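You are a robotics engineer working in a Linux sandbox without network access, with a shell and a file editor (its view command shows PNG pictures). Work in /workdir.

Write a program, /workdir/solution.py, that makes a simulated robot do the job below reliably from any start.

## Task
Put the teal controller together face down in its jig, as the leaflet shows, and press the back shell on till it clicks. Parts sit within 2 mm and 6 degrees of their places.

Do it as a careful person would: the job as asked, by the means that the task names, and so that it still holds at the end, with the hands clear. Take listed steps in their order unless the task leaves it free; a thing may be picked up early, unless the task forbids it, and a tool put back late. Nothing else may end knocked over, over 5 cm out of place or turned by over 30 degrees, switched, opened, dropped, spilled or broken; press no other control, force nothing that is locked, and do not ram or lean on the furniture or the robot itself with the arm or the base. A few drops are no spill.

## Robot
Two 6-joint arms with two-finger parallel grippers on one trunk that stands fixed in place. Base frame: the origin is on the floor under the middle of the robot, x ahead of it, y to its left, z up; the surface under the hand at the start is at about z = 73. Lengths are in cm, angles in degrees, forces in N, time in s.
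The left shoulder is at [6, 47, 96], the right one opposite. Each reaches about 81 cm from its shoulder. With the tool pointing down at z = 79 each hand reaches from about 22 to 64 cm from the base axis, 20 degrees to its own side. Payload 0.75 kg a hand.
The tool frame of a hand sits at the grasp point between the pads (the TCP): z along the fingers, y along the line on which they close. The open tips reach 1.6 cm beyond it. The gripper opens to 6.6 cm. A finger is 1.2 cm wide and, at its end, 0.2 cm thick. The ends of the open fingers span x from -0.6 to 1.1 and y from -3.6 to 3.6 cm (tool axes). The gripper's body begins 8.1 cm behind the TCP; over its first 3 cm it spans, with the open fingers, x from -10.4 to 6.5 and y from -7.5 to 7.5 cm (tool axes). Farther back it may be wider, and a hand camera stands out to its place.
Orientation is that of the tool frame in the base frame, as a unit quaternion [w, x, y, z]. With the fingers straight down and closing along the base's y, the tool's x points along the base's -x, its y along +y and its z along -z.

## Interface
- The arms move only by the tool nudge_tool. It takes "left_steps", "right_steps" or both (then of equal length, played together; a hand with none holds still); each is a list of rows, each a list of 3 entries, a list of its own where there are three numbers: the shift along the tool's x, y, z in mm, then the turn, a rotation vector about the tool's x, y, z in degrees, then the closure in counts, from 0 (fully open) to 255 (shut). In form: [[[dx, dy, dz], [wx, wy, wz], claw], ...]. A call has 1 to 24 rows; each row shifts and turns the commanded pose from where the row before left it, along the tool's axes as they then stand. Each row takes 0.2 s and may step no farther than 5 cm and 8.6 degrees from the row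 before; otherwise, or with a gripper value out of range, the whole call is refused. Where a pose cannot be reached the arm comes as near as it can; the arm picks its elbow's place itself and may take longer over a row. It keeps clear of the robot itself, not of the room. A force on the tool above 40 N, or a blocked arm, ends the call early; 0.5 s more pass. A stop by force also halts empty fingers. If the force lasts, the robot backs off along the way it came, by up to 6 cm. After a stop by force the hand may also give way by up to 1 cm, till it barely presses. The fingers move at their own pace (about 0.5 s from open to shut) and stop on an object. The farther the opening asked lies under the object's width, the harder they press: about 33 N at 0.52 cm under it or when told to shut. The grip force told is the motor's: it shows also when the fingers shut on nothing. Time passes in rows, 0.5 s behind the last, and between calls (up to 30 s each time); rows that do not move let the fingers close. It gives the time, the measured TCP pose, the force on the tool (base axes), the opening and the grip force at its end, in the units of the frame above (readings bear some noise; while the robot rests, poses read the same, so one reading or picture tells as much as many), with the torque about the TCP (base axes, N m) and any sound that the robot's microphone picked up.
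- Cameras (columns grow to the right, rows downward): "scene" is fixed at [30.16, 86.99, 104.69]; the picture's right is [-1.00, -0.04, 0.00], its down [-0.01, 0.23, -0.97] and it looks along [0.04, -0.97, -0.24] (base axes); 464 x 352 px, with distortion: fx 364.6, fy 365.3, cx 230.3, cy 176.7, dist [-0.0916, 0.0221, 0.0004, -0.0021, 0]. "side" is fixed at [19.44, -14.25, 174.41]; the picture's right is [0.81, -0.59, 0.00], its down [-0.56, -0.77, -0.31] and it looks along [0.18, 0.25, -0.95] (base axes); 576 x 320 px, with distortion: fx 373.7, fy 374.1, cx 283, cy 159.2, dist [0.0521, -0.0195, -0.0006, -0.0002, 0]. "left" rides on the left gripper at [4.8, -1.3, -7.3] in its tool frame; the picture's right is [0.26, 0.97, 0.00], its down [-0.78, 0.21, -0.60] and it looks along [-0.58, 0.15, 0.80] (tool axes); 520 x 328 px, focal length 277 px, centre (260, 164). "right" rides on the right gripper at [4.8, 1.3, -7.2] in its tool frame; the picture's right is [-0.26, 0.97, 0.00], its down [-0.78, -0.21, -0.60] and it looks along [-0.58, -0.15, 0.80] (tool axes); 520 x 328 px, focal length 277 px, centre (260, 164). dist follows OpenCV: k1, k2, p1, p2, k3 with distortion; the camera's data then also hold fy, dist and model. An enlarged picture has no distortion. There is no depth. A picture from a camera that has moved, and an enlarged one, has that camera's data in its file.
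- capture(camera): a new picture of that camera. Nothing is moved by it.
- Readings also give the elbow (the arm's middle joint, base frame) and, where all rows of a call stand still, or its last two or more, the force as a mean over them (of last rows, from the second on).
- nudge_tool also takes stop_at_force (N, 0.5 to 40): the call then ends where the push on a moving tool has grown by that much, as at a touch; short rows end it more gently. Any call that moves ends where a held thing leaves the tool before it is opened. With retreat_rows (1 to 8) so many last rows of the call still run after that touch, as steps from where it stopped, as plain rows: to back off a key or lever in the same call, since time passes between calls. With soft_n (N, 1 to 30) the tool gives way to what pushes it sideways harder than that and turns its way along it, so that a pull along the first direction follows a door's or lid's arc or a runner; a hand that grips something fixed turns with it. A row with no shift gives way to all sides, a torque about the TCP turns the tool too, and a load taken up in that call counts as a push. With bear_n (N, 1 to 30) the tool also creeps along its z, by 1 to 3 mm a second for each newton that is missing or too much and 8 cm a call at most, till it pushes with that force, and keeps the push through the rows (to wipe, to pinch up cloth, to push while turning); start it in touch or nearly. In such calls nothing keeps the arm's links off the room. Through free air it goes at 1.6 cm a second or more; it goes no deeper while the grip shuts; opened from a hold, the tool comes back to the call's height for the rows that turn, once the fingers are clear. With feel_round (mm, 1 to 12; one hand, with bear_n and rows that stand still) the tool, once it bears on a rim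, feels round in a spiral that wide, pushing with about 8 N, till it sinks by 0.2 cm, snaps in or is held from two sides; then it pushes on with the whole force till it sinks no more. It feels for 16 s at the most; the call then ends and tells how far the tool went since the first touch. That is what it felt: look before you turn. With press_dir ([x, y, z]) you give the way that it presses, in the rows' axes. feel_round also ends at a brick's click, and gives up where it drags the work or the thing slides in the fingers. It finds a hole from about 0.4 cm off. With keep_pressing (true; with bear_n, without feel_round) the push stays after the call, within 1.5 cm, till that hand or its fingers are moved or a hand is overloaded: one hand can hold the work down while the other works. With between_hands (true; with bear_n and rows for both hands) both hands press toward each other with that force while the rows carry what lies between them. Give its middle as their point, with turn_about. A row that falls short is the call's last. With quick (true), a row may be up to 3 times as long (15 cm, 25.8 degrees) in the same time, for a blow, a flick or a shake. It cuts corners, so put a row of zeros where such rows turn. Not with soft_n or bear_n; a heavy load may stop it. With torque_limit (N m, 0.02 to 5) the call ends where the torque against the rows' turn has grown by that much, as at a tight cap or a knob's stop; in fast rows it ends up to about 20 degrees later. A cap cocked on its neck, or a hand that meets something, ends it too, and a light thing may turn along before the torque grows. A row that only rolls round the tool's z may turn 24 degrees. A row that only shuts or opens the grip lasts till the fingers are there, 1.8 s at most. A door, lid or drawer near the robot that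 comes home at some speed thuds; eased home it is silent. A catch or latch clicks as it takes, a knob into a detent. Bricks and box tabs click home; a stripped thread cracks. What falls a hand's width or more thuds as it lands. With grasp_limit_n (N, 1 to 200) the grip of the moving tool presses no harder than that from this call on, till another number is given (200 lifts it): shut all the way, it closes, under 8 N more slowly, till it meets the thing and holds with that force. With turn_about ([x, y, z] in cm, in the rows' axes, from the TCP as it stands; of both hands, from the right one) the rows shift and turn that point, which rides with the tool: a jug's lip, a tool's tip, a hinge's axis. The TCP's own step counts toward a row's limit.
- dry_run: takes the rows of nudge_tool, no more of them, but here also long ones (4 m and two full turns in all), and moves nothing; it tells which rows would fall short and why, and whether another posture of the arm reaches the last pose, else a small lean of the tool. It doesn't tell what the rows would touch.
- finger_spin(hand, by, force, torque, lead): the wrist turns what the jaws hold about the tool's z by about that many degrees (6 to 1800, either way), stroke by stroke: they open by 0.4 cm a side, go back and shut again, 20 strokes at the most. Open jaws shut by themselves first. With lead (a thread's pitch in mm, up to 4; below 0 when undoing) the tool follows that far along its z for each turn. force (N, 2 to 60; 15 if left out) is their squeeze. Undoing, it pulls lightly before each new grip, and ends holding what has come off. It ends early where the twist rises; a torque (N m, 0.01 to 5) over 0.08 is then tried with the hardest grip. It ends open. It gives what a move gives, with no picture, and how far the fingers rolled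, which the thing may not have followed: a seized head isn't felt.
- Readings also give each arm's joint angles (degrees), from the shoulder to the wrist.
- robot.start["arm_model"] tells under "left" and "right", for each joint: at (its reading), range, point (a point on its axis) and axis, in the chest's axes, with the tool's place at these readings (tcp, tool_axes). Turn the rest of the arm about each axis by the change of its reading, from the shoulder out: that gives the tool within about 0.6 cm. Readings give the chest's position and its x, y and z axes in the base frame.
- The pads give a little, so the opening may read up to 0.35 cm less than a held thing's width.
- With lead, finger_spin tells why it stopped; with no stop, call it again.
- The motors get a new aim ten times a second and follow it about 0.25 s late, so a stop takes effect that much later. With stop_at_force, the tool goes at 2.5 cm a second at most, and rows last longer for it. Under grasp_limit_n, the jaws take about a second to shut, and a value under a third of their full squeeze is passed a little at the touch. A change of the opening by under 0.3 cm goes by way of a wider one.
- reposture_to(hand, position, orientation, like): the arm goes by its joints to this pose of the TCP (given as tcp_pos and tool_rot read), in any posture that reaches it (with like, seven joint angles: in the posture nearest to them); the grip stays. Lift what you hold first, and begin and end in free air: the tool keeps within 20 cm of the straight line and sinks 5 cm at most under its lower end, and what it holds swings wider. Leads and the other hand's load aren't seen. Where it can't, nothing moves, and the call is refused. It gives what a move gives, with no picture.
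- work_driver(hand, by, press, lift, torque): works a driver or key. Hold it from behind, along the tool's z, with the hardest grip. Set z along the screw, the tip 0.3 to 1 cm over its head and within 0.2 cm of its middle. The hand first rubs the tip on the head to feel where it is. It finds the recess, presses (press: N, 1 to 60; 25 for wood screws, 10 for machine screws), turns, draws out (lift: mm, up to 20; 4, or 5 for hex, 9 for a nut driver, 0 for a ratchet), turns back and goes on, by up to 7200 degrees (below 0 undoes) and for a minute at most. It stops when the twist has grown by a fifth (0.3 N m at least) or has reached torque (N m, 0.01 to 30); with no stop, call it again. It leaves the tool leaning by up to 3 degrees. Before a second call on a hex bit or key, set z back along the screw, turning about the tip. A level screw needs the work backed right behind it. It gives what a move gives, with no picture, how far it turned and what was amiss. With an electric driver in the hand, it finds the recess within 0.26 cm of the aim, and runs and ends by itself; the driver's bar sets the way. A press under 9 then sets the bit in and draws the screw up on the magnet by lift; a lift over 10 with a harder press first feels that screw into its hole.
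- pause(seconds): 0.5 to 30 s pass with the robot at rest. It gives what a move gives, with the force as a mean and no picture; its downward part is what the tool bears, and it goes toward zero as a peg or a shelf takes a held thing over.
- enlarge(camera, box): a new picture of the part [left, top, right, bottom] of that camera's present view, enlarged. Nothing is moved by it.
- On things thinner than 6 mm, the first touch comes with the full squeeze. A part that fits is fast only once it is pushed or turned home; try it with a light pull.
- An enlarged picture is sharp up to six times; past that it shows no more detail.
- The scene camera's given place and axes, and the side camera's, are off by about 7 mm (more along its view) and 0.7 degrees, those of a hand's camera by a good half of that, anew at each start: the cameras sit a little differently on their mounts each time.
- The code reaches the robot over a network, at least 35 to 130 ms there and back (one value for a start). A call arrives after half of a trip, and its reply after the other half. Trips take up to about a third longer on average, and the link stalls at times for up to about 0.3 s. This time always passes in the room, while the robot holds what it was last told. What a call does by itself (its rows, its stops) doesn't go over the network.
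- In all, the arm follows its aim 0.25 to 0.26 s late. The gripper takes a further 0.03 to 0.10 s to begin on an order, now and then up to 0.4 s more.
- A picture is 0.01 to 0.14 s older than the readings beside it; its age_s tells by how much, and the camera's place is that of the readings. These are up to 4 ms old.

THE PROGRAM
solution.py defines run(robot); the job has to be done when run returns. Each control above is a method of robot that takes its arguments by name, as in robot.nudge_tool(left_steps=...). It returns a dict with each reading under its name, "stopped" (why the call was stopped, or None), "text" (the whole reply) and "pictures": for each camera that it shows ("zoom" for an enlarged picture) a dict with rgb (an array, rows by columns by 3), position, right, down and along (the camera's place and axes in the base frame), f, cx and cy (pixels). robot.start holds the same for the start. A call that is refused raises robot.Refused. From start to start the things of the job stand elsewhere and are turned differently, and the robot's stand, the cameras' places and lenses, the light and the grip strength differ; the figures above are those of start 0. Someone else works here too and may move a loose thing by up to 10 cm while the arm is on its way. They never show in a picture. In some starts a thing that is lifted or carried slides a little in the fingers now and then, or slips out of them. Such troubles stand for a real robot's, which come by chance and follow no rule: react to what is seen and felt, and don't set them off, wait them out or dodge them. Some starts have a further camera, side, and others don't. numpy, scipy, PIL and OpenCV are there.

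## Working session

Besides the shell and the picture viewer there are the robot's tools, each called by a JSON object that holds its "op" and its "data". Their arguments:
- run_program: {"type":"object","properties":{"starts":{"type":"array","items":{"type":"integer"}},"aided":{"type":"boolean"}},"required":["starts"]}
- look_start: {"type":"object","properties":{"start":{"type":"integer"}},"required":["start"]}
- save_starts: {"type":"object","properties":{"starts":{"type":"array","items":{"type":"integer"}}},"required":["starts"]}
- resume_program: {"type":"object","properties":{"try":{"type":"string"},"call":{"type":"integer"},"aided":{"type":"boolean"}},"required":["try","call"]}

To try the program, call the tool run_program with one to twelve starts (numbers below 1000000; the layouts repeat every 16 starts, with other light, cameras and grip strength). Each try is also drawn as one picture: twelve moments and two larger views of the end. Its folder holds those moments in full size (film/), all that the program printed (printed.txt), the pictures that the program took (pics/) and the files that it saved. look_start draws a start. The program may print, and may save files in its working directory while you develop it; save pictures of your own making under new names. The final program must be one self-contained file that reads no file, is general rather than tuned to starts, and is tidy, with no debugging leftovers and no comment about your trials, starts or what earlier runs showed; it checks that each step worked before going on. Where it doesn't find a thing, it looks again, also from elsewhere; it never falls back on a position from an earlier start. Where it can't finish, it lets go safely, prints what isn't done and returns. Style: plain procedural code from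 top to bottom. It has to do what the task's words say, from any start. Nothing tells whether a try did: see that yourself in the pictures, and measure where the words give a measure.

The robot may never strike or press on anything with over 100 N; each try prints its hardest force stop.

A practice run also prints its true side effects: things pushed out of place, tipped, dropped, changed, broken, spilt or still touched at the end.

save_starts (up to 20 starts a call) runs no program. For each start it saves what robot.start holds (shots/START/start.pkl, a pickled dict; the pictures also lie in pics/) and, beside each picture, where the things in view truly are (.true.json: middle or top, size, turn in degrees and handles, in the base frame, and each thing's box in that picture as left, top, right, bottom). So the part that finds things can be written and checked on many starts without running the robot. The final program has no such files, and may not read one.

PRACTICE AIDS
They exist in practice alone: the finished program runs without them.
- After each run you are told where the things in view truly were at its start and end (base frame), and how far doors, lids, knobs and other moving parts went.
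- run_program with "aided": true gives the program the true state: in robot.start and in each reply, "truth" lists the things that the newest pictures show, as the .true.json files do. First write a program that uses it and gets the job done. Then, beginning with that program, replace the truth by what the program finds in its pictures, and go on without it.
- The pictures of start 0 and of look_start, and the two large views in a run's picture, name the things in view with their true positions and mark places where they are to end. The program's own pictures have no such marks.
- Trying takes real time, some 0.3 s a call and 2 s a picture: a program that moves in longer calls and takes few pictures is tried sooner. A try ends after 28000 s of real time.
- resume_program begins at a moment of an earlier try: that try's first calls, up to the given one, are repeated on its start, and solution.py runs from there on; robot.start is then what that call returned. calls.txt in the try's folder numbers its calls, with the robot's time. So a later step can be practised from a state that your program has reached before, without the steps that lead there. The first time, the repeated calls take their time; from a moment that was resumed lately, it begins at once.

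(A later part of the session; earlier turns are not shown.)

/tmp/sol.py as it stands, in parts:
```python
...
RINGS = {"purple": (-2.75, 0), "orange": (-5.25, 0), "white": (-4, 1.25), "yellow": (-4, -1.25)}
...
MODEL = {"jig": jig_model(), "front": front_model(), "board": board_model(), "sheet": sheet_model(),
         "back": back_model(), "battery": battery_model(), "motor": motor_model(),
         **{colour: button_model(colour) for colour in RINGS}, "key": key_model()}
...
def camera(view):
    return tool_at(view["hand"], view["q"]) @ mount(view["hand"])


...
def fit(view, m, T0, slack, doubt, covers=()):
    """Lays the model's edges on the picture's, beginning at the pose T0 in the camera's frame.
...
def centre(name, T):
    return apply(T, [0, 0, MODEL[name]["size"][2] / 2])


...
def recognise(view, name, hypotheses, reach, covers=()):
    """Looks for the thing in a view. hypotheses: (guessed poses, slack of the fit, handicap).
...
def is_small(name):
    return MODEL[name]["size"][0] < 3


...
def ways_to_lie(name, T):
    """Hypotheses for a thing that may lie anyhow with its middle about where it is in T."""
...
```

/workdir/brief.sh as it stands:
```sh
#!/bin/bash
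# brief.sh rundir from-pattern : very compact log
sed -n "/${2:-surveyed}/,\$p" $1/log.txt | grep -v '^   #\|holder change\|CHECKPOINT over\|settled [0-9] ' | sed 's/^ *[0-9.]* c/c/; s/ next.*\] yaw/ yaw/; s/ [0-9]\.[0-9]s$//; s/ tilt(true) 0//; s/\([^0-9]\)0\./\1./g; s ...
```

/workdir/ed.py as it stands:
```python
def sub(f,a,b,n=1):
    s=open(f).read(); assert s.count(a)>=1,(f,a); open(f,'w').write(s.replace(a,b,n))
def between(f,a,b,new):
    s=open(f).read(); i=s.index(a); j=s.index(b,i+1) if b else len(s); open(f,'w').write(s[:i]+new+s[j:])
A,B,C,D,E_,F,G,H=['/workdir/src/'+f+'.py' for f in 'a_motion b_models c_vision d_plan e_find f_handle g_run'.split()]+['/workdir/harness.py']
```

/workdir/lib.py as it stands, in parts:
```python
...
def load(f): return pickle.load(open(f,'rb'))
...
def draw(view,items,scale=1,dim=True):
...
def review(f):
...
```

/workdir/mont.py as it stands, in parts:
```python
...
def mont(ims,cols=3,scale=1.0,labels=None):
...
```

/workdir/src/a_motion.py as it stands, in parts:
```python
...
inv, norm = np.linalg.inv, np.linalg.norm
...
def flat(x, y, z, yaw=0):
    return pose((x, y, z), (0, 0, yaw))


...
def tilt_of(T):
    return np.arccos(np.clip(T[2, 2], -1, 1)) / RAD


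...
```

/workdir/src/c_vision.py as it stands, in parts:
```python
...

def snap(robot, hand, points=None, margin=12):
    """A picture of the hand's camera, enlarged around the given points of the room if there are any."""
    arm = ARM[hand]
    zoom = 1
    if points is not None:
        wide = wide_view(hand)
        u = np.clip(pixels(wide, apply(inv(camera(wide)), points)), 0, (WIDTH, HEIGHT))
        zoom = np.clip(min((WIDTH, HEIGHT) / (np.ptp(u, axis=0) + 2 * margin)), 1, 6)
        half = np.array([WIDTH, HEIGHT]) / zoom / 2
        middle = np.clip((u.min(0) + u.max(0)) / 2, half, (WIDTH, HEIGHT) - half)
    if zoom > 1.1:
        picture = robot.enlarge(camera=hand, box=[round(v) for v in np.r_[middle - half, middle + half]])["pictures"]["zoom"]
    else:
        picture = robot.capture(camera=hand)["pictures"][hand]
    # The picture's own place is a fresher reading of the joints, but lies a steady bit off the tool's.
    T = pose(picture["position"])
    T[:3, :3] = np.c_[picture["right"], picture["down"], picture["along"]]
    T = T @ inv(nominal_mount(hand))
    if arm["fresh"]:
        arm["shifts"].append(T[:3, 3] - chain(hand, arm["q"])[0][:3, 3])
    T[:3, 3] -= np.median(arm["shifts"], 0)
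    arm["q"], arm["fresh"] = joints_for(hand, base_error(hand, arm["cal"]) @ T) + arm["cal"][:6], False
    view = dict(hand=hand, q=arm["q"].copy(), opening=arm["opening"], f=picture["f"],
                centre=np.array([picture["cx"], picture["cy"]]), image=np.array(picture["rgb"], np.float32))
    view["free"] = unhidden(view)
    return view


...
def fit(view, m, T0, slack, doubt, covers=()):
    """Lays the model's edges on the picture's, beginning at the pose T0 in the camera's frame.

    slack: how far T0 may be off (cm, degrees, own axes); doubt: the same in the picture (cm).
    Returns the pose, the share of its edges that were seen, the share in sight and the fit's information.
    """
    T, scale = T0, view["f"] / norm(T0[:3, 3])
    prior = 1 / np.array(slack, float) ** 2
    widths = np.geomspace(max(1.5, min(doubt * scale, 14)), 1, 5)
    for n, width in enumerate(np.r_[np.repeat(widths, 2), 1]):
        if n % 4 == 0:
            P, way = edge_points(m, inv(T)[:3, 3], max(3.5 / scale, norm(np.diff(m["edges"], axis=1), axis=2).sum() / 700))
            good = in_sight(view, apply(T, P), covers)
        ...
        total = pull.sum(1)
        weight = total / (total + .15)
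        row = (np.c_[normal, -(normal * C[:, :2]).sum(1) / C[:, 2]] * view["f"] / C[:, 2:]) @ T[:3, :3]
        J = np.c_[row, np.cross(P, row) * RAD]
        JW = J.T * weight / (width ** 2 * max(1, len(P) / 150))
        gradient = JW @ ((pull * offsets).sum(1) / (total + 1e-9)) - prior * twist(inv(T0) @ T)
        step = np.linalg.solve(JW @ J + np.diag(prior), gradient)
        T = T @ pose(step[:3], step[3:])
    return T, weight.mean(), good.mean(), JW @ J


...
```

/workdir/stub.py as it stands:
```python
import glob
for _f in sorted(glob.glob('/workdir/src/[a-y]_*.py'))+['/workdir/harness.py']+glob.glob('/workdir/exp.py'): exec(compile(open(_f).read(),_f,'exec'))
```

```bash
cd /workdir && cp stub.py solution.py && cat t8.py lib.py t7.py && ./brief.sh runs/042_start67 surveyed 150 | grep -v DEVIATE | head -70
```

```text
import glob,pickle,numpy as np,cv2,sys
def grain(im):
    d=(im[:,2:]-im[:,:-2])/2
    d=(d[:-3]+d[1:-2]*0+d[3:])[::1]  # unused
    s=cv2.blur(im,(1,3)); sl=(s[:,2:]-s[:,:-2])/2
    dd=sl[6:]-sl[:-6]
    return np.median(np.linalg.norm(dd,axis=2))/2**.5
for d in sorted(glob.glob('runs/032_*')+glob.glob('runs/04[12]_*')):
    out={}
    for f in sorted(glob.glob(d+'/o/*.pkl'))[::4]:
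        v=pickle.load(open(f,'rb'))['view']; im=v['image'].astype('f4')
        out.setdefault(v['hand'],[]).append((im.mean(),grain(im),v['f']/277))
    print(d[5:],*['%s mean %.0f grain %.2f (%.2f-%.2f) rel %.3f'%(h[0],np.median([x[0] for x in o]),np.median([x[1] for x in o]),min(x[1] for x in o),max(x[1] for x in o),np.median([x[1]/(x[0]+20) for x in o])) for h,o in sorted(out.items())])
import glob,pickle,json,time,os,sys
for _f in sorted(glob.glob('/workdir/src/[a-y]_*.py')): exec(compile(open(_f).read(),_f,'exec'))
from mont import mont
def log(*a): pass
def checkpoint(a): pass
def trace(*a): pass
def shown(*a): pass
np.set_printoptions(precision=2,suppress=True,linewidth=200)
TRUE={'controller jig':'jig','front shell':'front','main board':'board','rubber key sheet':'sheet','back shell':'back','pouch battery':'battery','vibration motor':'motor','direction key':'key',
 **{c+' pad button':c for c in RINGS}}
def load(f): return pickle.load(open(f,'rb'))
def true_pose(t): return flat(t['centre'][0],t['centre'][1],t['foot_top_z'][0],t['yaw'])
def truth(s):
    T={}
    for f in glob.glob(f'/workdir/shots/{s}/pics/*.true.json'):
        for t in json.load(open(f))['things']:
            if t['name'] in TRUE: T[TRUE[t['name']]]=true_pose(t)
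    return T
def draw(view,items,scale=1,dim=True):
    im=np.clip(view['image'],0,255).astype('u1')[...,::-1].copy()
    if dim: im[view['free']==0]=(im[view['free']==0]*.6+[0,0,50]).astype('u1')
    im=cv2.resize(im,None,fx=scale,fy=scale,interpolation=cv2.INTER_CUBIC)
    for m,T,col in items:
        m=MODEL[m] if isinstance(m,str) else m
        P,_=edge_points(m,inv(T)[:3,3],max(4*norm(T[:3,3])/view['f']/scale,.02))
        for u in pixels(view,apply(T,P))*scale:
            if 0<=u[0]<im.shape[1] and 0<=u[1]<im.shape[0]: im[int(u[1]),int(u[0])]=col
    return im
def offline(true_cal=True):
    X,MM=load('/workdir/v/calx.pkl')
    for h in HANDS:
        cal=np.zeros(18)
        if true_cal:
            cal=X[h][:18].copy(); cal[12:]=twist(inv(nominal_mount(h))@MM[h]@pose(cal[12:15],cal[15:]))
        ARM[h]=dict(cal=cal,shifts=[],focal=276.7,balance=np.ones(3,"f4"),load=None)
def old_view(f):
    d=load(f); take_readings(d['read'])
    h=min(HANDS,key=lambda h:norm(d['position']-np.array(d['read'][h+'_tcp_pos'])))
    v=dict(hand=h,q=ARM[h]['q'].copy(),opening=ARM[h]['opening'],f=d['f'],centre=np.array([d['cx'],d['cy']]),image=np.array(d['rgb'],np.float32))
    v['free']=unhidden(v); return v
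def review(f):
    d=load(f); v=d['view']
    for h in HANDS:
        ARM.setdefault(h,dict(shifts=[],focal=276.7,balance=np.ones(3,'f4'),load=None))
        ARM[h]['cal']=d['cal'][h]
        if 'bal' in d: ARM[h]['balance']=d['bal'][h]
        ARM[h]['load'],ARM[h]['held']=d.get('held',{}).get(h,(None,None))
    v['image']=v['image'].astype('f4'); v['free']=unhidden(v)
    MODEL['jig']=jig_model(); FITTED.clear(); FITTED['jig']=np.eye(4)
    for n,T in d.get('fitted',{}).items():
        if n!='jig': FITTED[n]=T; MODEL['jig']=joined(MODEL['jig'],MODEL[n],T)
    if ARM[v['hand']]['load'] not in (None,d.get('name')): hide_load(v)
    return d,v
from lib import *
def rest(f):
    d=load(f)
    for k in ('ARM','PLACE','ROOM','FITTED','STATUS'): globals()[k].clear(); globals()[k].update(d[k])
    MODEL['jig']=d['jig']
def why(name):
    T=on_ground(name,PLACE[name]); maps=obstacles(name); ch=GRIPS[name]
    print(name,PLACE[name][:3,3],T[:3,3],tilt_of(T),yaw_of(T),'ground',ROOM['ground'][cells_of(T[:3,3])])
    for h in HANDS:
        tools=twins(name,T)[:,None]@np.array([g['pose'] for g in ch]); st=strain(h,tools)+strain(h,raised(tools,4.5))/4
        lev=abs(tools[...,2,1])<.4; ok=np.isfinite(st)&lev
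        for i,j in sorted(zip(*np.nonzero(ok)),key=lambda ij:st[ij]+(tools[ij][2,1]/.15)**2)[:8]:
            w=ch[j]['width']; t=tools[i,j]; print(h,i,j,'w',w,'strain %.1f roll %.2f tilt %.0f'%(st[i,j],t[2,1],tilt_of(t@DOWN)),'fing %.2f body %.2f'%(clearance(t,np.r_[finger_points(w),finger_points(w+.6)],maps[0]),clearance(t,BODY,maps[2])))
if __name__=='__main__':
  for cp,o,name in (('runs/030_start26/cp387.pkl','runs/030_start26/o/088.pkl','yellow'),('runs/030_start18/cp470.pkl','runs/030_start18/o/103.pkl','yellow'),('runs/030_start30/cp663.pkl','runs/030_start30/o/156.pkl','motor')):
    rest(cp); PLACE[name]=load(o)['found'][0]['pose']
    t=time.time(); p=plan_move(name); print('PLAN',p[0],p[1],p[2] and (p[2]['width'],np.arcsin(p[2]['pose'][2,0])/RAD),p[4] is not None and (p[4][:3,3],tilt_of(p[4])),time.time()-t)
    if p[4] is not None:
        PLACE[name]=p[4]; p=plan_move(name); print('THEN',p[0],p[1],p[2] and np.arcsin(p[2]['pose'][2,0])/RAD,p[4] is not None and (p[4][:3,3],tilt_of(p[4])))
    PLACE[name]=load(o)['found'][0]['pose']; print('shove',plan_shove(name)[:2])
c74 CHECKPOINT surveyed
c74 JIG GAIN 5.851151658194486 [1.98 -3.01 . . . -6.] 3.315176643671639
c74 PLAN front 6.5 left lean 20 5.8 [42.26 10.35]
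c78 #13 front l r1.5 q .95 s .86 p .83 sh .74 yaw .5 z .05
c81 #14 front l r.6 q .95 s .86 p .72 sh .69 yaw .4 z .05
c86 shut 5.75 17.5 grip error [.02 -. .05 .25 -.01 -.1]
c88 #15 front l r.3 q .95 s .86 p .66 sh .59 yaw -83.6 tilt .6 
c88 held change [.02 -.01 .02 -.12 -.21 .02] o 5.75
c89 STOP [42.26 10.35 73.6]
c91 #16 front l r.3 q .95 s .86 p .61 sh .59 yaw -104.4 tilt .4 
c91 held change [-. -. -.01 -.08 .04 -.06] o 5.75
c95 put down at [42.07 10.44 73.58]
c97 JIG GAIN 5.851151658194486 [1.98 -3.01 . . . -6.] 3.315176643671639
c97 PLAN front 1.6 right lean 30 5.8
c101 #17 front r r1.5 q .94 s .85 p .90 sh .65 yaw .9 z .01
c104 #18 front r r.6 q .93 s .84 p .85 sh .60 yaw 1.0 z .02
c110 shut 5.75 18.0 grip error [.02 . . -.14 .11 -.21]
c112 #19 front r r.3 q .93 s .84 p .75 sh .49 yaw -103.8 tilt 1.0 
c112 held change [.05 .01 -.01 .47 .29 .07] o 5.75
c114 #20 front r r.3 q .92 s .83 p .71 sh .50 yaw -89.7 tilt .8 
c114 held change [. -.01 -.02 -.61 -.08 .01] o 5.75
c115 #21 jig r r2.0 q .66 s .80 p .05 sh .29 yaw -89.4 tilt .4 
c115 jig change [.01 -.03 .03 .23 -.21 .19]
c119 #22 seat change [.05 .04 -.02 -. -.12 -.12] s .86 sh .17
c122 before [.04 .02 .33]
c123 after [-.09 -.03 -.22] [-4.3 -2.6 2.2]
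c124 further [.06 -.01 -.56] [-1. -.4 1.6]
c125 #23 seat change [-.01 -. .01 -.06 -.03 -.17] s .84 sh .19
c125 s at [.05 -.01 -.54]
c126 down [.03 -.01 -.67] [-7.3 -4.8 2.4]
c130 #24 under [-.01 .02 -.02 -.09 .45 .14] s .79 sh .74
c131 #25 front r r.4 q .93 s .84 p 1.00 sh .98 yaw .5 z .00
c131 SEATED front [.04 . -. -.07 -.02 .02] .04 [74.7, 76.6] 0
c131 CHECKPOINT done front
c131 PLAN key .4 right lean -10 2.9
c133 #26 key r r1.5 q .84 s .75 p 1.00 sh 1.00 yaw 38.5 tilt(true) 28 z .16
c136 #27 key r r.6 q .81 s .72 p 1.00 sh 1.00 yaw -43.8 tilt(true) 28 z -.46
c137 #28 key r r.6 q .84 s .78 p 1.00 sh 1.00 yaw 27.7 tilt(true) 28 z -.50
c144 BLOCKED [.04 1.73 1.19 1.67 .32 -1.55] [-1.17 -8.32 -16.11 -.58 .87 .15]
c145 PLAN key .4 right lean -10 2.9
c147 #29 key r r1.5 q .82 s .73 p 1.00 sh 1.00 yaw 7.5 tilt(true) 27 z -.61
c148 #30 key r r1.5 q .79 s .70 p 1.00 sh .95 yaw 44.3 tilt(true) 27 z -.75
c148 lies otherwise [-.47 -.03 .42 -1.27 23.03 -.03]
c148 PLAN key .4 right lean -10 2.9
c150 #31 key r r1.5 q .81 s .72 p 1.00 sh 1.00 yaw -24.8 tilt(true) 27 z -.86
c151 #32 key r r1.5 q .83 s .74 p 1.00 sh 1.00 yaw -5.2 tilt(true) 27 z -.91
c153 SOUND heard: thud
c154 #33 key r r.6 q .74 s .65 p 1.00 sh .93 yaw -19.4 z 67.35
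c155 #34 key r r.6 q .76 s .67 p 1.00 sh .96 yaw -11.1 z 67.23
c157 STOPPED stopped in row 2 (right hand): the force on the tool passed its limit at 41 N (the readings are from after the stop); the commanded pose 
c158 PLAN key .4 right lean -10 2.9
c160 #35 key r r1.5 q .75 s .66 p .63 sh 1.00 yaw -8.7 z 67.18
c161 #36 key r r1.5 q .72 s .65 p .50 sh 1.00 yaw -18.0 z 67.43
c173 BLOCKED [-1.58 1.43 -.19 -.42 -.78 -.82] [.51 -1.97 -.66 -.51 .25 -.05]
c174 PLAN key .6 right lean -15 2.9
c176 #37 key r r1.5 q .76 s .67 p .77 sh 1.00 yaw -18.8 z 67.58
c177 #38 key r r1.5 q .74 s .65 p .71 sh 1.00 yaw 21.4 z 67.60
c180 #39 key r r.6 q .75 s .66 p 1.00 sh 1.00 yaw -29.4 z 67.52
c181 #40 key r r.6 q .74 s .65 p .99 sh .97 yaw -21.3 z 67.37
c187 BLOCKED [-.71 1.68 .8 .22 -.89 -.19] [-.57 -5.2 -14.05 -.28 .2 -.11]
c188 PLAN key .6 right lean -15 2.9
c190 #41 key r r1.5 q .74 s .66 p .58 sh 1.00 yaw -42.6 z 67.12
c191 #42 key r r1.5 q .76 s .67 p .59 sh 1.00 yaw -31.6 z 67.23
c198 #43 key r r.6 q .76 s .67 p 1.00 sh 1.00 yaw -13.7 z 67.27
c199 #44 key r r.6 q .73 s .64 p .83 sh .94 yaw -30.9 z 67.23
c200 STOPPED stopped in row 2 (right hand): the force on the tool passed its limit at 50 N (the readings are from after the stop); the commanded pose 
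c201 PLAN key .6 right lean -15 2.9
c203 #45 key r r1.5 q .73 s .66 p .43 sh .98 yaw 21.4 z 66.95
c204 #46 key r r1.5 q .76 s .67 p .69 sh .96 yaw 28.6 z 67.06
c204 lies otherwise [-.59 1.88 .33 . . .]
```

```bash
cd /workdir && cat mont.py | head -20 && python3 mont.py v/m.png 3 0.8 runs/042_start67/o/0{26,27,28,29,33,35}.jpg && grep -n 'see#2[6-9]\|see#3[0-3]' runs/042_start67/log.txt
```

```text
import sys,cv2,numpy as np
def mont(ims,cols=3,scale=1.0,labels=None):
    ims=[cv2.imread(i) if isinstance(i,str) else i for i in ims]
    ims=[cv2.resize(i,None,fx=scale,fy=scale,interpolation=cv2.INTER_CUBIC if scale>1 else cv2.INTER_AREA) if scale!=1 else i for i in ims]
    h=max(i.shape[0] for i in ims);w=max(i.shape[1] for i in ims)
    rows=(len(ims)+cols-1)//cols
    out=np.zeros((rows*h,cols*w,3),np.uint8)
    for k,i in enumerate(ims):
        if i.ndim==2: i=cv2.cvtColor(i,cv2.COLOR_GRAY2BGR)
        y,x=k//cols*h,k%cols*w
        out[y:y+i.shape[0],x:x+i.shape[1]]=i
        if labels: cv2.putText(out,str(labels[k]),(x+3,y+12),0,0.42,(0,255,255),1)
    return out
if __name__=='__main__':
    o,c,s=sys.argv[1],int(sys.argv[2]),float(sys.argv[3])
    fs=sys.argv[4:]
    cv2.imwrite(o,mont(fs,c,s,[f.split('/')[-3][-10:]+'/'+f.split('/')[-1][:-4] if f.count('/')>1 else f for f in fs]))
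72: 285.8 c133 see#26 key r r1.5 q 0.84 seen 0.75 paint 1.00 share 1.00 next 0.82 [31.8  -8.55 72.96] yaw -135.5 tilt 3.7 err [ 0.18 -0.02] yaw 38.5 tilt(true) 28 z 0.16 0.4s
74: 288.4 c136 see#27 key r r0.6 q 0.81 seen 0.72 paint 1.00 share 1.00 next 0.81 [32.68 -9.1  72.34] yaw -37.8 tilt 1.3 err [ 1.07 -0.61] yaw -43.8 tilt(true) 28 z -0.46 0.4s
75: 288.4 c137 see#28 key r r0.6 q 0.84 seen 0.78 paint 1.00 share 1.00 next 0.83 [32.33 -9.12 72.3 ] yaw -146.3 tilt 23.1 err [ 0.56 -0.45] yaw 27.7 tilt(true) 28 z -0.50 1.4s
85: 301.5 c147 see#29 key r r1.5 q 0.82 seen 0.73 paint 1.00 share 1.00 next 0.79 [33.3  -9.62 72.19] yaw -75.5 tilt 26.2 err [ 1.49 -1.16] yaw 7.5 tilt(true) 27 z -0.61 0.8s
86: 301.5 c148 see#30 key r r1.5 q 0.79 seen 0.70 paint 1.00 share 0.95 next 0.79 [32.05 -8.87 72.05] yaw 51.3 tilt 1.2 err [ 0.46 -0.57] yaw 44.3 tilt(true) 27 z -0.75 1.6s
89: 307.0 c150 see#31 key r r1.5 q 0.81 seen 0.72 paint 1.00 share 1.00 next 0.78 [32.66 -8.49 71.94] yaw -17.8 tilt 0.7 err [ 1.06 -0.18] yaw -24.8 tilt(true) 27 z -0.86 0.4s
90: 307.0 c151 see#32 key r r1.5 q 0.83 seen 0.74 paint 1.00 share 1.00 next 0.81 [32.78 -8.41 71.89] yaw 1.8 tilt 3.9 err [ 1.18 -0.07] yaw -5.2 tilt(true) 27 z -0.91 1.2s
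93: 310.8 c154 see#33 key r r0.6 q 0.74 seen 0.65 paint 1.00 share 0.93 next 0.74 [32.47 -7.67 71.95] yaw 49.6 tilt 1.4 err [12.88  0.83] yaw -19.4 tilt(true) 0 z 67.35 0.4s
```

View /workdir/v/m.png

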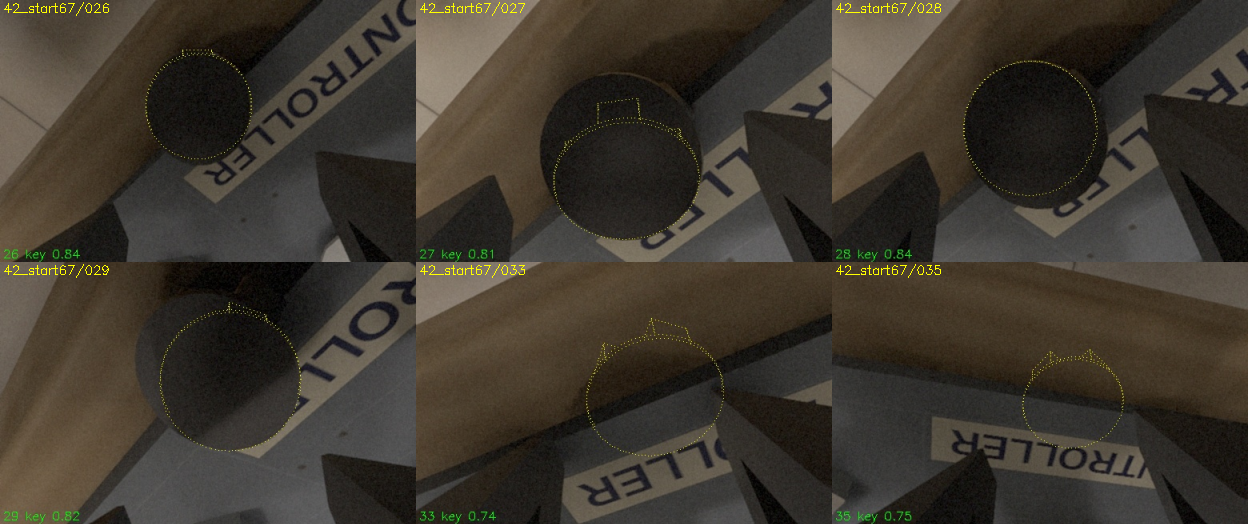

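```bash
cd /workdir && cat > n1.py <<'X'
from lib import *
for f in ('runs/042_start67/o/028.pkl','runs/042_start67/o/035.pkl','runs/042_start67/o/014.pkl','runs/042_start78/o/026.pkl','runs/042_start66/o/026.pkl','runs/042_start74/o/026.pkl'):
    im=load(f)['view']['image'].astype('f4'); sm=cv2.medianBlur(im.astype('u1'),9).astype('f4'); g=cv2.GaussianBlur(im,(0,0),4)
    r=im-g; flatm=cv2.GaussianBlur(np.abs(cv2.GaussianBlur(im,(0,0),2)-g).sum(2),(0,0),4)<1.5
    out=[]
    for lo,hi in ((0,10),(10,20),(20,35),(35,60),(60,100),(100,160),(160,255)):
        m=flatm&(g[...,1]>=lo)&(g[...,1]<hi)
        if m.sum()>500: out.append('%d-%d: %.1f'%(lo,hi,r[...,1][m].std()))
    a=r[flatm]; 
    print(f,'mean %.0f'%im.mean(),out,'chan corr %.2f'%np.corrcoef(a[:,0],a[:,1])[0,1],'nb corr %.2f %.2f'%tuple(np.corrcoef(r[:,k:,1][flatm[:,k:]],r[:,:-k,1][flatm[:,k:]])[0,1] for k in (1,2)))
X
python3 n1.py; ls runs | tail -30 | tr '\n' ' '; du -sh runs; df -h /workdir | tail -1
```

```text
runs/042_start67/o/028.pkl mean 30 ['0-10: 2.4', '10-20: 2.4', '20-35: 2.4', '35-60: 2.4', '60-100: 2.4'] chan corr 0.79 nb corr 0.40 0.01
runs/042_start67/o/035.pkl mean 27 ['0-10: 2.4', '10-20: 2.4', '20-35: 2.4', '35-60: 2.5'] chan corr 0.79 nb corr 0.40 0.01
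runs/042_start67/o/014.pkl mean 64 ['10-20: 2.4', '20-35: 2.5', '35-60: 2.5', '60-100: 2.5', '100-160: 2.5'] chan corr 0.79 nb corr 0.40 0.01
runs/042_start78/o/026.pkl mean 51 ['0-10: 1.5', '10-20: 1.5', '20-35: 1.5', '35-60: 1.5', '60-100: 1.5', '100-160: 1.5'] chan corr 0.78 nb corr 0.42 0.04
runs/042_start66/o/026.pkl mean 67 ['0-10: 0.8', '10-20: 0.9', '20-35: 0.9', '35-60: 1.1', '60-100: 0.8', '100-160: 1.2'] chan corr 0.77 nb corr 0.27 0.11
runs/042_start74/o/026.pkl mean 55 ['10-20: 1.9', '20-35: 1.9', '35-60: 1.9', '60-100: 2.0', '100-160: 1.9'] chan corr 0.79 nb corr 0.41 0.03
031_start44 031_start45 031_start46 031_start47 032_start48 032_start49 032_start52 032_start55 032_start56 032_start57 032_start59 032_start60 032_start61 032_start69 033_start60 034_start60 035_start60 036_start60 037_start60 038_start59 039_start55 040_start69 041_start102 042_start66 042_start67 042_start74 042_start75 042_start78 042_start79 043_start112 15G	runs
/dev/vda        252G   16G   66G  20% /
```

```bash
cd /workdir && cat > n2.py <<'X'
from lib import *
import random
def grain(im):
    g=im.mean(2); return np.median(abs(g[:,4:]+g[:,:-4]-2*g[:,2:-2]))/(.6745*6**.5)/.93
def lee(im,k,n):
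    s=grain(im); mean=cv2.GaussianBlur(im,(0,0),n); var=cv2.GaussianBlur(((im)**2),(0,0),n)-mean**2; var=var.mean(2,keepdims=True)
    return (mean+(im-mean)*np.maximum(1-k*s*s/(var+1e-6),0)).astype('f4')
def bil(im,k,n): return cv2.bilateralFilter(im,-1,k*grain(im),n)
def mk(asides,kn):
    def edges_across(image, u, normal, reach):
        steps = np.arange(-reach - 4, reach + 5); line = 0
        for aside in asides:
            q = (u[:, None] + normal[:, None] * steps[:, None] + aside * normal[:, None, ::-1] * [1, -1] - .5).astype(np.float32)
            line = line + cv2.remap(image, q[..., 0], q[..., 1], cv2.INTER_LINEAR, borderMode=cv2.BORDER_REPLICATE) / len(asides)
        slope, drift = (line[:, 5:-3] - line[:, 3:-5]) / 2, (line[:, 8:] - line[:, :-8]) / 8
        size = norm(slope, axis=2)
        sharp = (np.sqrt(np.maximum(norm(slope - drift, axis=2)**2-(kn*G[0])**2,0)) / ((line[:, 5:-3] + line[:, 3:-5]).mean(2) / 2 + 20))[:, 1:-1]
        before, here, after = size[:, :-2], size[:, 1:-1], size[:, 2:]
        peak = (here >= before) & (here > after)
        fine = .5 * (before - after) / np.minimum(before - 2 * here + after, -1e-6)
        return steps[5:-5] + peak * fine, peak * sharp ** 2 / (sharp ** 2 + .05 ** 2)
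    return edges_across
G=[0]
A3=(-1.5,0,1.5); A5=(-3.6,-1.8,0,1.8,3.6); A7=np.arange(-3,4)*1.8
V={'old':(None,A3,0),'a5':(None,A5,0),'a7':(None,A7,0),'a5n.5':(None,A5,.5),'a5n.7':(None,A5,.7),'lee1':(lambda i:lee(i,1,1.5),A3,0),'lee1.5':(lambda i:lee(i,1.5,1.5),A3,0),'bil6':(lambda i:bil(i,6,1.5),A3,0),'bil6a5':(lambda i:bil(i,6,1.5),A5,0),'bil4a5':(lambda i:bil(i,4,1.5),A5,0)}
if __name__=='__main__':
  fs=[f for f in sorted(glob.glob('runs/032_*/o/*.pkl')+glob.glob('runs/042_start7[89]/o/*.pkl'))]; random.seed(1); random.shuffle(fs)
  R={}; cnt={}
  for f in fs:
    d,v=review(f)
    if not d.get('found') or d['found'][0]['quality']<.75: continue
    name=d['name']; key='btn' if name in RINGS else name
    if cnt.get(key,0)>=14: continue
    cnt[key]=cnt.get(key,0)+1
    T=inv(camera(v))@d['found'][0]['pose']; im0=v['image']; s=grain(im0); rng=np.random.default_rng(0)
    n=rng.normal(size=im0.shape[:2]+(1,))*.89+rng.normal(size=im0.shape)*.46; n=cv2.GaussianBlur(n.astype('f4'),(0,0),.55); n/=n.std()
    dark=np.clip(np.round(im0*.65+n*np.sqrt(max(2.6**2-(.65*s)**2,0))),0,255).astype('f4')
    for cond,im in (('real',im0),('dark',dark)):
        G[0]=grain(im)
        for k,(pre,a,kn) in V.items():
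            v['image']=pre(im) if pre else im; edges_across=mk(a,kn); sl=[.5,.5,.5,2,2,8]
            T1,seen,share,_=fit(v,MODEL[name],T,sl,.06,d['covers'])
            off=T@flat(*(np.array([.9,.6])*(1 if is_small(name) else 1.5)),0,25); no=fit(v,MODEL[name],off,[.05,.05,.05,1,1,1],.06,d['covers'])[1]
            R.setdefault((cond,k),{}).setdefault(key,[]).append((seen,no,norm((T1-T)[:3,3])))
  for c,r in sorted(R.items()):
    print('%-14s'%' '.join(c),*['%s %.2f/%.2f/%.2f'%(k[:3],np.percentile([x[0] for x in r[k]],10),np.percentile([x[1] for x in r[k]],90),np.percentile([x[2] for x in r[k]],80)) for k in sorted(r)])
X
time python3 n2.py
```

```text
dark a5        bac 0.84/0.57/0.01 bat 0.83/0.58/0.03 boa 0.83/0.58/0.01 btn 0.79/0.62/0.06 fro 0.83/0.60/0.00 jig 0.77/0.56/0.01 key 0.76/0.68/0.05 mot 0.79/0.61/0.03 she 0.85/0.57/0.01
dark a5n.5     bac 0.84/0.57/0.01 bat 0.83/0.58/0.03 boa 0.83/0.58/0.01 btn 0.79/0.62/0.06 fro 0.83/0.60/0.00 jig 0.77/0.56/0.01 key 0.76/0.68/0.05 mot 0.79/0.61/0.03 she 0.85/0.57/0.01
dark a5n.7     bac 0.84/0.57/0.01 bat 0.83/0.58/0.03 boa 0.83/0.58/0.01 btn 0.79/0.62/0.06 fro 0.83/0.60/0.00 jig 0.77/0.56/0.01 key 0.76/0.68/0.05 mot 0.79/0.61/0.03 she 0.85/0.57/0.01
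dark a7        bac 0.84/0.57/0.01 bat 0.83/0.58/0.03 boa 0.83/0.58/0.01 btn 0.79/0.62/0.06 fro 0.83/0.60/0.00 jig 0.77/0.56/0.01 key 0.76/0.68/0.05 mot 0.79/0.61/0.03 she 0.85/0.57/0.01
dark bil4a5    bac 0.84/0.45/0.01 bat 0.83/0.46/0.03 boa 0.82/0.47/0.01 btn 0.76/0.49/0.06 fro 0.82/0.48/0.00 jig 0.76/0.43/0.01 key 0.71/0.55/0.05 mot 0.75/0.46/0.05 she 0.84/0.43/0.01
dark bil6      bac 0.83/0.40/0.01 bat 0.83/0.43/0.03 boa 0.82/0.45/0.01 btn 0.75/0.44/0.07 fro 0.81/0.45/0.00 jig 0.76/0.39/0.01 key 0.69/0.52/0.05 mot 0.74/0.42/0.09 she 0.84/0.40/0.01
dark bil6a5    bac 0.83/0.40/0.01 bat 0.83/0.43/0.03 boa 0.82/0.45/0.01 btn 0.75/0.44/0.07 fro 0.81/0.45/0.00 jig 0.76/0.39/0.01 key 0.69/0.52/0.05 mot 0.74/0.42/0.09 she 0.84/0.40/0.01
dark lee1      bac 0.83/0.31/0.01 bat 0.83/0.37/0.03 boa 0.81/0.39/0.00 btn 0.73/0.28/0.07 fro 0.81/0.38/0.00 jig 0.76/0.33/0.01 key 0.62/0.35/0.03 mot 0.72/0.28/0.11 she 0.83/0.32/0.01
dark lee1.5    bac 0.83/0.26/0.00 bat 0.82/0.35/0.03 boa 0.80/0.37/0.00 btn 0.70/0.22/0.05 fro 0.80/0.32/0.00 jig 0.75/0.30/0.01 key 0.58/0.28/0.03 mot 0.67/0.25/0.11 she 0.83/0.31/0.01
dark old       bac 0.84/0.57/0.01 bat 0.83/0.58/0.03 boa 0.83/0.58/0.01 btn 0.79/0.62/0.06 fro 0.83/0.60/0.00 jig 0.77/0.56/0.01 key 0.76/0.68/0.05 mot 0.79/0.61/0.03 she 0.85/0.57/0.01
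real a5        bac 0.84/0.40/0.01 bat 0.83/0.44/0.02 boa 0.84/0.43/0.00 btn 0.78/0.53/0.06 fro 0.83/0.48/0.00 jig 0.77/0.46/0.00 key 0.74/0.56/0.01 mot 0.78/0.41/0.05 she 0.85/0.38/0.01
real a5n.5     bac 0.84/0.40/0.01 bat 0.83/0.44/0.02 boa 0.84/0.43/0.00 btn 0.78/0.53/0.06 fro 0.83/0.48/0.00 jig 0.77/0.46/0.00 key 0.74/0.56/0.01 mot 0.78/0.41/0.05 she 0.85/0.38/0.01
real a5n.7     bac 0.84/0.40/0.01 bat 0.83/0.44/0.02 boa 0.84/0.43/0.00 btn 0.78/0.53/0.06 fro 0.83/0.48/0.00 jig 0.77/0.46/0.00 key 0.74/0.56/0.01 mot 0.78/0.41/0.05 she 0.85/0.38/0.01
real a7        bac 0.84/0.40/0.01 bat 0.83/0.44/0.02 boa 0.84/0.43/0.00 btn 0.78/0.53/0.06 fro 0.83/0.48/0.00 jig 0.77/0.46/0.00 key 0.74/0.56/0.01 mot 0.78/0.41/0.05 she 0.85/0.38/0.01
real bil4a5    bac 0.84/0.33/0.01 bat 0.83/0.37/0.02 boa 0.83/0.38/0.00 btn 0.77/0.39/0.05 fro 0.83/0.39/0.00 jig 0.77/0.38/0.00 key 0.71/0.42/0.01 mot 0.78/0.30/0.09 she 0.85/0.32/0.01
real bil6      bac 0.84/0.30/0.01 bat 0.83/0.34/0.02 boa 0.83/0.37/0.00 btn 0.76/0.36/0.06 fro 0.83/0.36/0.00 jig 0.77/0.36/0.01 key 0.70/0.38/0.02 mot 0.77/0.26/0.09 she 0.85/0.30/0.01
real bil6a5    bac 0.84/0.30/0.01 bat 0.83/0.34/0.02 boa 0.83/0.37/0.00 btn 0.76/0.36/0.06 fro 0.83/0.36/0.00 jig 0.77/0.36/0.01 key 0.70/0.38/0.02 mot 0.77/0.26/0.09 she 0.85/0.30/0.01
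real lee1      bac 0.84/0.29/0.00 bat 0.83/0.32/0.02 boa 0.83/0.37/0.00 btn 0.76/0.20/0.05 fro 0.82/0.34/0.00 jig 0.77/0.32/0.01 key 0.67/0.24/0.01 mot 0.77/0.21/0.09 she 0.85/0.29/0.01
real lee1.5    bac 0.84/0.27/0.00 bat 0.83/0.31/0.02 boa 0.83/0.37/0.00 btn 0.75/0.19/0.05 fro 0.82/0.32/0.00 jig 0.76/0.30/0.01 key 0.64/0.20/0.02 mot 0.77/0.20/0.09 she 0.84/0.29/0.01
real old       bac 0.84/0.40/0.01 bat 0.83/0.44/0.02 boa 0.84/0.43/0.00 btn 0.78/0.53/0.06 fro 0.83/0.48/0.00 jig 0.77/0.46/0.00 key 0.74/0.56/0.01 mot 0.78/0.41/0.05 she 0.85/0.38/0.01
real	2m7.621s
user	2m4.400s
sys	0m3.559s
```

```bash
cd /workdir && cp -r src src_bak4 && python3 - <<'X'
from ed import *
sub(C,'''def snap(robot''','''def denoised(rgb):
    """The picture with its grain smoothed away wherever nothing stands out from that."""
    image = np.array(rgb, np.float32)
    grey = image.mean(2)
    grain = np.median(abs(grey[:, 4:] + grey[:, :-4] - 2 * grey[:, 2:-2])) / 1.54
    mean = cv2.GaussianBlur(image, (0, 0), 1.5)
    variance = (cv2.GaussianBlur(image ** 2, (0, 0), 1.5) - mean ** 2).mean(2, keepdims=True)
    return mean + (image - mean) * np.clip(1 - grain ** 2 / (abs(variance) + 1e-3), 0, 1)


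def snap(robot''')
sub(C,'image=np.array(picture["rgb"], np.float32))','image=denoised(picture["rgb"]))')
sub(C,'return T, weight.mean(), good.mean(), JW @ J','return T, np.maximum(weight, .35).mean(), good.mean(), JW @ J')
sub(C,'Returns the pose, the share of its edges that were seen, the share in sight',"Returns the pose, how well its edges were seen (0.35 to 1), the share of them in sight")
X
cat > n3.py <<'X'
from lib import *
import random,lib
from n2 import grain
fs=[f for f in sorted(glob.glob('runs/032_*/o/*.pkl')+glob.glob('runs/042_start7[89]/o/*.pkl'))]; random.seed(1); random.shuffle(fs)
R={}; cnt={}
for f in fs:
    d,v=review(f)
    if not d.get('found') or d['found'][0]['quality']<.7: continue
    name=d['name']; key='btn' if name in RINGS else name
    if cnt.get(key,0)>=30: continue
    cnt[key]=cnt.get(key,0)+1
    T=inv(camera(v))@d['found'][0]['pose']; im0=v['image']; s=grain(im0); rng=np.random.default_rng(0)
    n=rng.normal(size=im0.shape[:2]+(1,))*.89+rng.normal(size=im0.shape)*.46; n=cv2.GaussianBlur(n.astype('f4'),(0,0),.55); n/=n.std()
    dark=np.clip(np.round(im0*.65+n*np.sqrt(max(2.6**2-(.65*s)**2,0))),0,255).astype('f4')
    R.setdefault(('orig',),{}).setdefault(key,[]).append((d['found'][0]['seen'],0,0))
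    for cond,im in (('real',im0),('dark',dark)):
        v['image']=denoised(im); sl=[.5,.5,.5,2,2,8]
        assert v['image'].dtype==np.float32
        T1,seen,share,_=fit(v,MODEL[name],T,sl,.06,d['covers'])
        off=T@flat(*(np.array([.9,.6])*(1 if is_small(name) else 1.5)),0,25); no=fit(v,MODEL[name],off,[.05,.05,.05,1,1,1],.06,d['covers'])[1]
        R.setdefault((cond,),{}).setdefault(key,[]).append((seen,no,norm((T1-T)[:3,3])))
    if all(cnt.get(k,0)>=30 for k in ('btn','jig','key','front','motor','battery','back','board','sheet')): break
for c,r in sorted(R.items()):
    print('%-5s'%' '.join(c),*['%s %.2f,%.2f/%.2f'%(k[:3],np.min([x[0] for x in r[k]]),np.percentile([x[0] for x in r[k]],30),np.percentile([x[1] for x in r[k]],90)) for k in sorted(r)])
X
time python3 n3.py
cat > n4.py <<'X'
from lib import *
ims=[]
for f in sys.argv[1:]:
    d,v=review(f); v['image']=denoised(v['image'])
    fo=recognise(v,d['name'],d['hyp'],d['reach'],d['covers']); x=fo[0]; t=d['truth']
    print(f[-7:],'old q %.2f'%d['found'][0]['quality'],'new q %.2f seen %.2f'%(x['quality'],x['seen']),x['pose'][:3,3],'tilt %.0f'%tilt_of(x['pose']),'err',centre(d['name'],x['pose'])-t['centre'])
    fo=recognise(v,d['name'],ways_to_lie(d['name'],x['pose']),d['reach'],d['covers']); x=fo[0]
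    print('    any: q %.2f seen %.2f'%(x['quality'],x['seen']),x['pose'][:3,3],'tilt %.0f'%tilt_of(x['pose']),'err',centre(d['name'],x['pose'])-t['centre'])
    v['image']=255*(v['image']/255).clip(0,1)**.6; ims.append(draw(v,[(d['name'],inv(camera(v))@x['pose'],(0,255,255))],dim=False))
cv2.imwrite('v/m.png',mont(ims,3,.8))
X
python3 n4.py runs/042_start67/o/0{26,27,28,29,33,35}.pkl
```

```text
dark  bac 0.71,0.83/0.46 bat 0.79,0.84/0.50 boa 0.81,0.83/0.53 btn 0.68,0.80/0.44 fro 0.79,0.82/0.51 jig 0.76,0.79/0.51 key 0.63,0.70/0.46 mot 0.68,0.77/0.46 she 0.69,0.84/0.48
orig  bac 0.77,0.85/0.00 bat 0.82,0.85/0.00 boa 0.83,0.85/0.00 btn 0.70,0.81/0.00 fro 0.82,0.84/0.00 jig 0.76,0.81/0.00 key 0.68,0.76/0.00 mot 0.63,0.80/0.00 she 0.66,0.85/0.00
real  bac 0.77,0.84/0.46 bat 0.82,0.85/0.49 boa 0.82,0.85/0.53 btn 0.70,0.81/0.42 fro 0.82,0.84/0.50 jig 0.78,0.80/0.51 key 0.68,0.74/0.42 mot 0.68,0.79/0.45 she 0.68,0.85/0.48
026.pkl old q 0.84 new q 0.79 seen 0.70 [32.04 -8.59 73.18] tilt 19 err [ 0.25 -0.02 -0.35]
    any: q 0.83 seen 0.74 [32.12 -8.45 73.41] tilt 27 err [ 0.25  0.06 -0.16]
027.pkl old q 0.81 new q 0.72 seen 0.63 [31.99 -8.68 72.94] tilt 16 err [ 0.27 -0.07 -0.58]
    any: q 0.83 seen 0.77 [32.13 -8.38 73.47] tilt 28 err [ 0.25  0.12 -0.1 ]
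028.pkl old q 0.84 new q 0.84 seen 0.78 [32.12 -8.37 73.48] tilt 28 err [ 0.23  0.12 -0.09]
    any: q 0.86 seen 0.77 [32.11 -8.39 73.46] tilt 28 err [ 0.24  0.11 -0.11]
029.pkl old q 0.82 new q 0.65 seen 0.56 [33.25 -9.63 72.2 ] tilt 25 err [ 1.47 -1.16 -1.36]
    any: q 0.63 seen 0.57 [33.26 -9.64 72.19] tilt 25 err [ 1.48 -1.16 -1.37]
033.pkl old q 0.74 new q 0.58 seen 0.49 [32.67 -8.03 71.9 ] tilt 2 err [13.09  0.47 67.3 ]
    any: q 0.57 seen 0.48 [32.64 -8.06 71.92] tilt 3 err [13.06  0.45 67.32]
035.pkl old q 0.75 new q 0.54 seen 0.45 [32.53 -8.44 71.94] tilt 2 err [12.94  0.09 67.34]
    any: q 0.56 seen 0.50 [32.44 -7.37 72.53] tilt 33 err [12.63  1.39 67.83]
real	1m2.235s
user	0m45.800s
sys	0m2.791s
```

View /workdir/v/m.png

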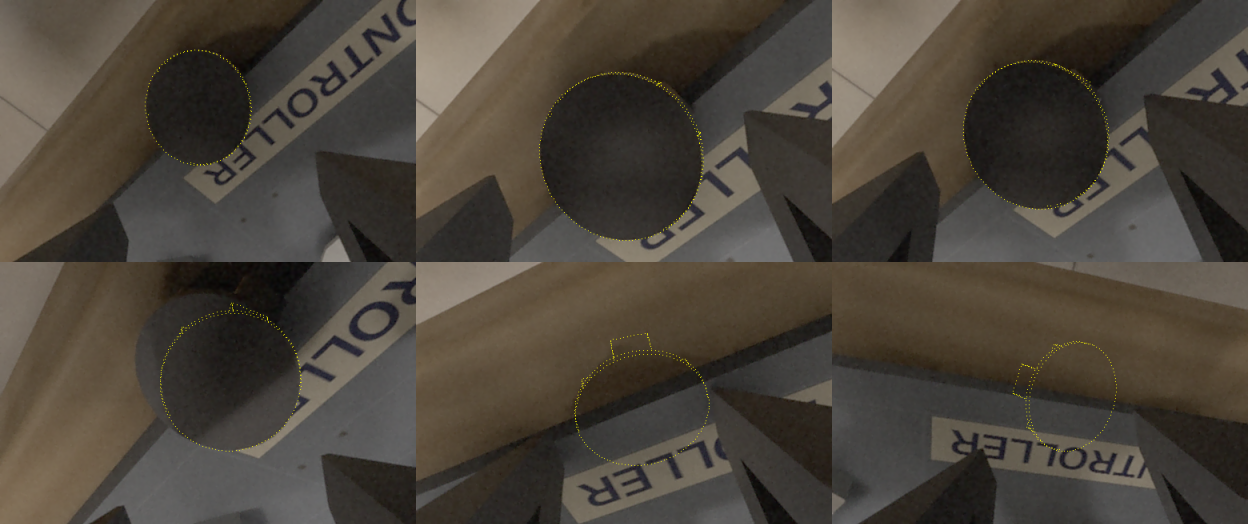

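```bash
cd /workdir; grep -n ' c49[0-9] \| c50[0-9] ' runs/042_start74/log.txt | cut -c1-230 | head -40; sed -n 495,503p runs/042_start74/calls.txt | cut -c1-300; grep -h STOPPED runs/042_start67/log.txt | head -2; grep -c DEVIATE runs/03[12]*/log.txt runs/04*/log.txt | tr '\n' ' '
```

```text
318: 787.2 c493 settled 9 [ 0.45  1.49 -0.59  0.53  0.11  0.17]
319: 788.4 c494 shut 1.22 24.8 grip error [-0.14  0.    0.18  0.26 -1.04 -1.39]
320: 789.5 c496 see#100 yellow r r0.3 q 0.77 seen 0.68 paint 0.93 share 0.55 next 0.74 [ 36.76 -14.38  75.23] yaw 94.8 tilt 73.8  0.2s
321: 789.5 c496 held change [ 0.11  0.07 -0.07  4.35 -0.87  1.91] opening 1.22
322: 799.8 c499 DEVIATE right aim [ 52.23  39.73  88.32 -46.97  37.12 -93.6 ] q [ 52.49  41.28  87.41 -50.67  36.99 -88.99] []
323: 801.5 c501 see#101 yellow r r0.3 q 0.77 seen 0.68 paint 0.94 share 0.54 next 0.76 [48.63 -7.88 77.49] yaw 178.0 tilt 2.8  0.2s
324: 801.5 c501 held change [ 0.04  0.04  0.03  1.46 -1.86 -1.45] opening 1.22
325: 801.5 c502 see#102 jig r r2.0 q 0.90 seen 0.81 paint 0.93 share 0.65 next 0.90 [51.96 -9.68 73.64] yaw -90.0 tilt 0.8  0.4s
326: 801.5 c502 jig change [-0.02  0.03  0.04  0.73  0.08  0.29]
327: 803.4 c503 DEVIATE right aim [ 51.8   46.81  82.92 -58.47  33.2  -82.41] q [ 51.94  46.59  82.31 -61.36  33.97 -78.78] []
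328: 803.4 c503 CHECKPOINT over yellow
329: 804.4 c504 DEVIATE right aim [ 51.77  48.68  82.33 -59.32  32.54 -81.21] q [ 51.94  48.69  81.47 -62.55  33.49 -77.16] []
330: 805.3 c505 settled 2 [ 0.5  -0.08 -0.32  0.14 -0.11  0.13]
331: 805.3 c506 see#103 seat change [-0.01  0.   -0.    0.15 -0.12 -0.11] seen 0.78 share 0.34
332: 806.2 c507 DEVIATE right aim [ 52.04  49.27  82.32 -59.89  32.45 -80.67] q [ 51.96  49.22  81.21 -63.29  33.08 -76.41] []
333: 807.8 c509 DEVIATE right aim [ 52.11  48.48  82.32 -59.4   32.61 -81.03] q [ 52.04  49.21  81.02 -62.58  33.41 -77.29] []
334: 807.8 c509 settled 3 [ 0.03  0.82 -0.52  0.02 -0.02 -0.03]
335: 807.8 c509 before [0.07 0.14 0.36]
495 789.5 s nudge_tool
496 789.6 s enlarge
497 795.4 s nudge_tool
498 798.2 s nudge_tool
499 799.8 s nudge_tool
500 801.5 s nudge_tool
501 801.5 s enlarge
502 801.8 s enlarge
503 803.4 s nudge_tool
 315.3 c157 STOPPED stopped in row 2 (right hand): the force on the tool passed its limit at 41 N (the readings are from after the stop); the commanded pose is now the measured one
 362.4 c200 STOPPED stopped in row 2 (right hand): the force on the tool passed its limit at 50 N (the readings are from after the stop); the commanded pose is now the measured one
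runs/031_start34/log.txt:6 runs/031_start35/log.txt:1 runs/031_start38/log.txt:1 runs/031_start42/log.txt:4 runs/031_start44/log.txt:9 runs/031_start45/log.txt:0 runs/031_start46/log.txt:0 runs/031_start47/log.txt:0 runs/032_start48/log.txt:4 runs/032_start49/log.txt:0 runs/032_start52/log.txt:0 runs/032_start55/log.txt:0 runs/032_start56/log.txt:1 runs/032_start57/log.txt:1 runs/032_start59/log.txt:4 runs/032_start60/log.txt:1 runs/032_start61/log.txt:0 runs/032_start69/log.txt:0 runs/040_start69/log.txt:1 runs/041_start102/log.txt:3 runs/042_start66/log.txt:5 runs/042_start67/log.txt:1 runs/042_start74/log.txt:41 runs/042_start75/log.txt:0 runs/042_start78/log.txt:1 runs/042_start79/log.txt:2 
```

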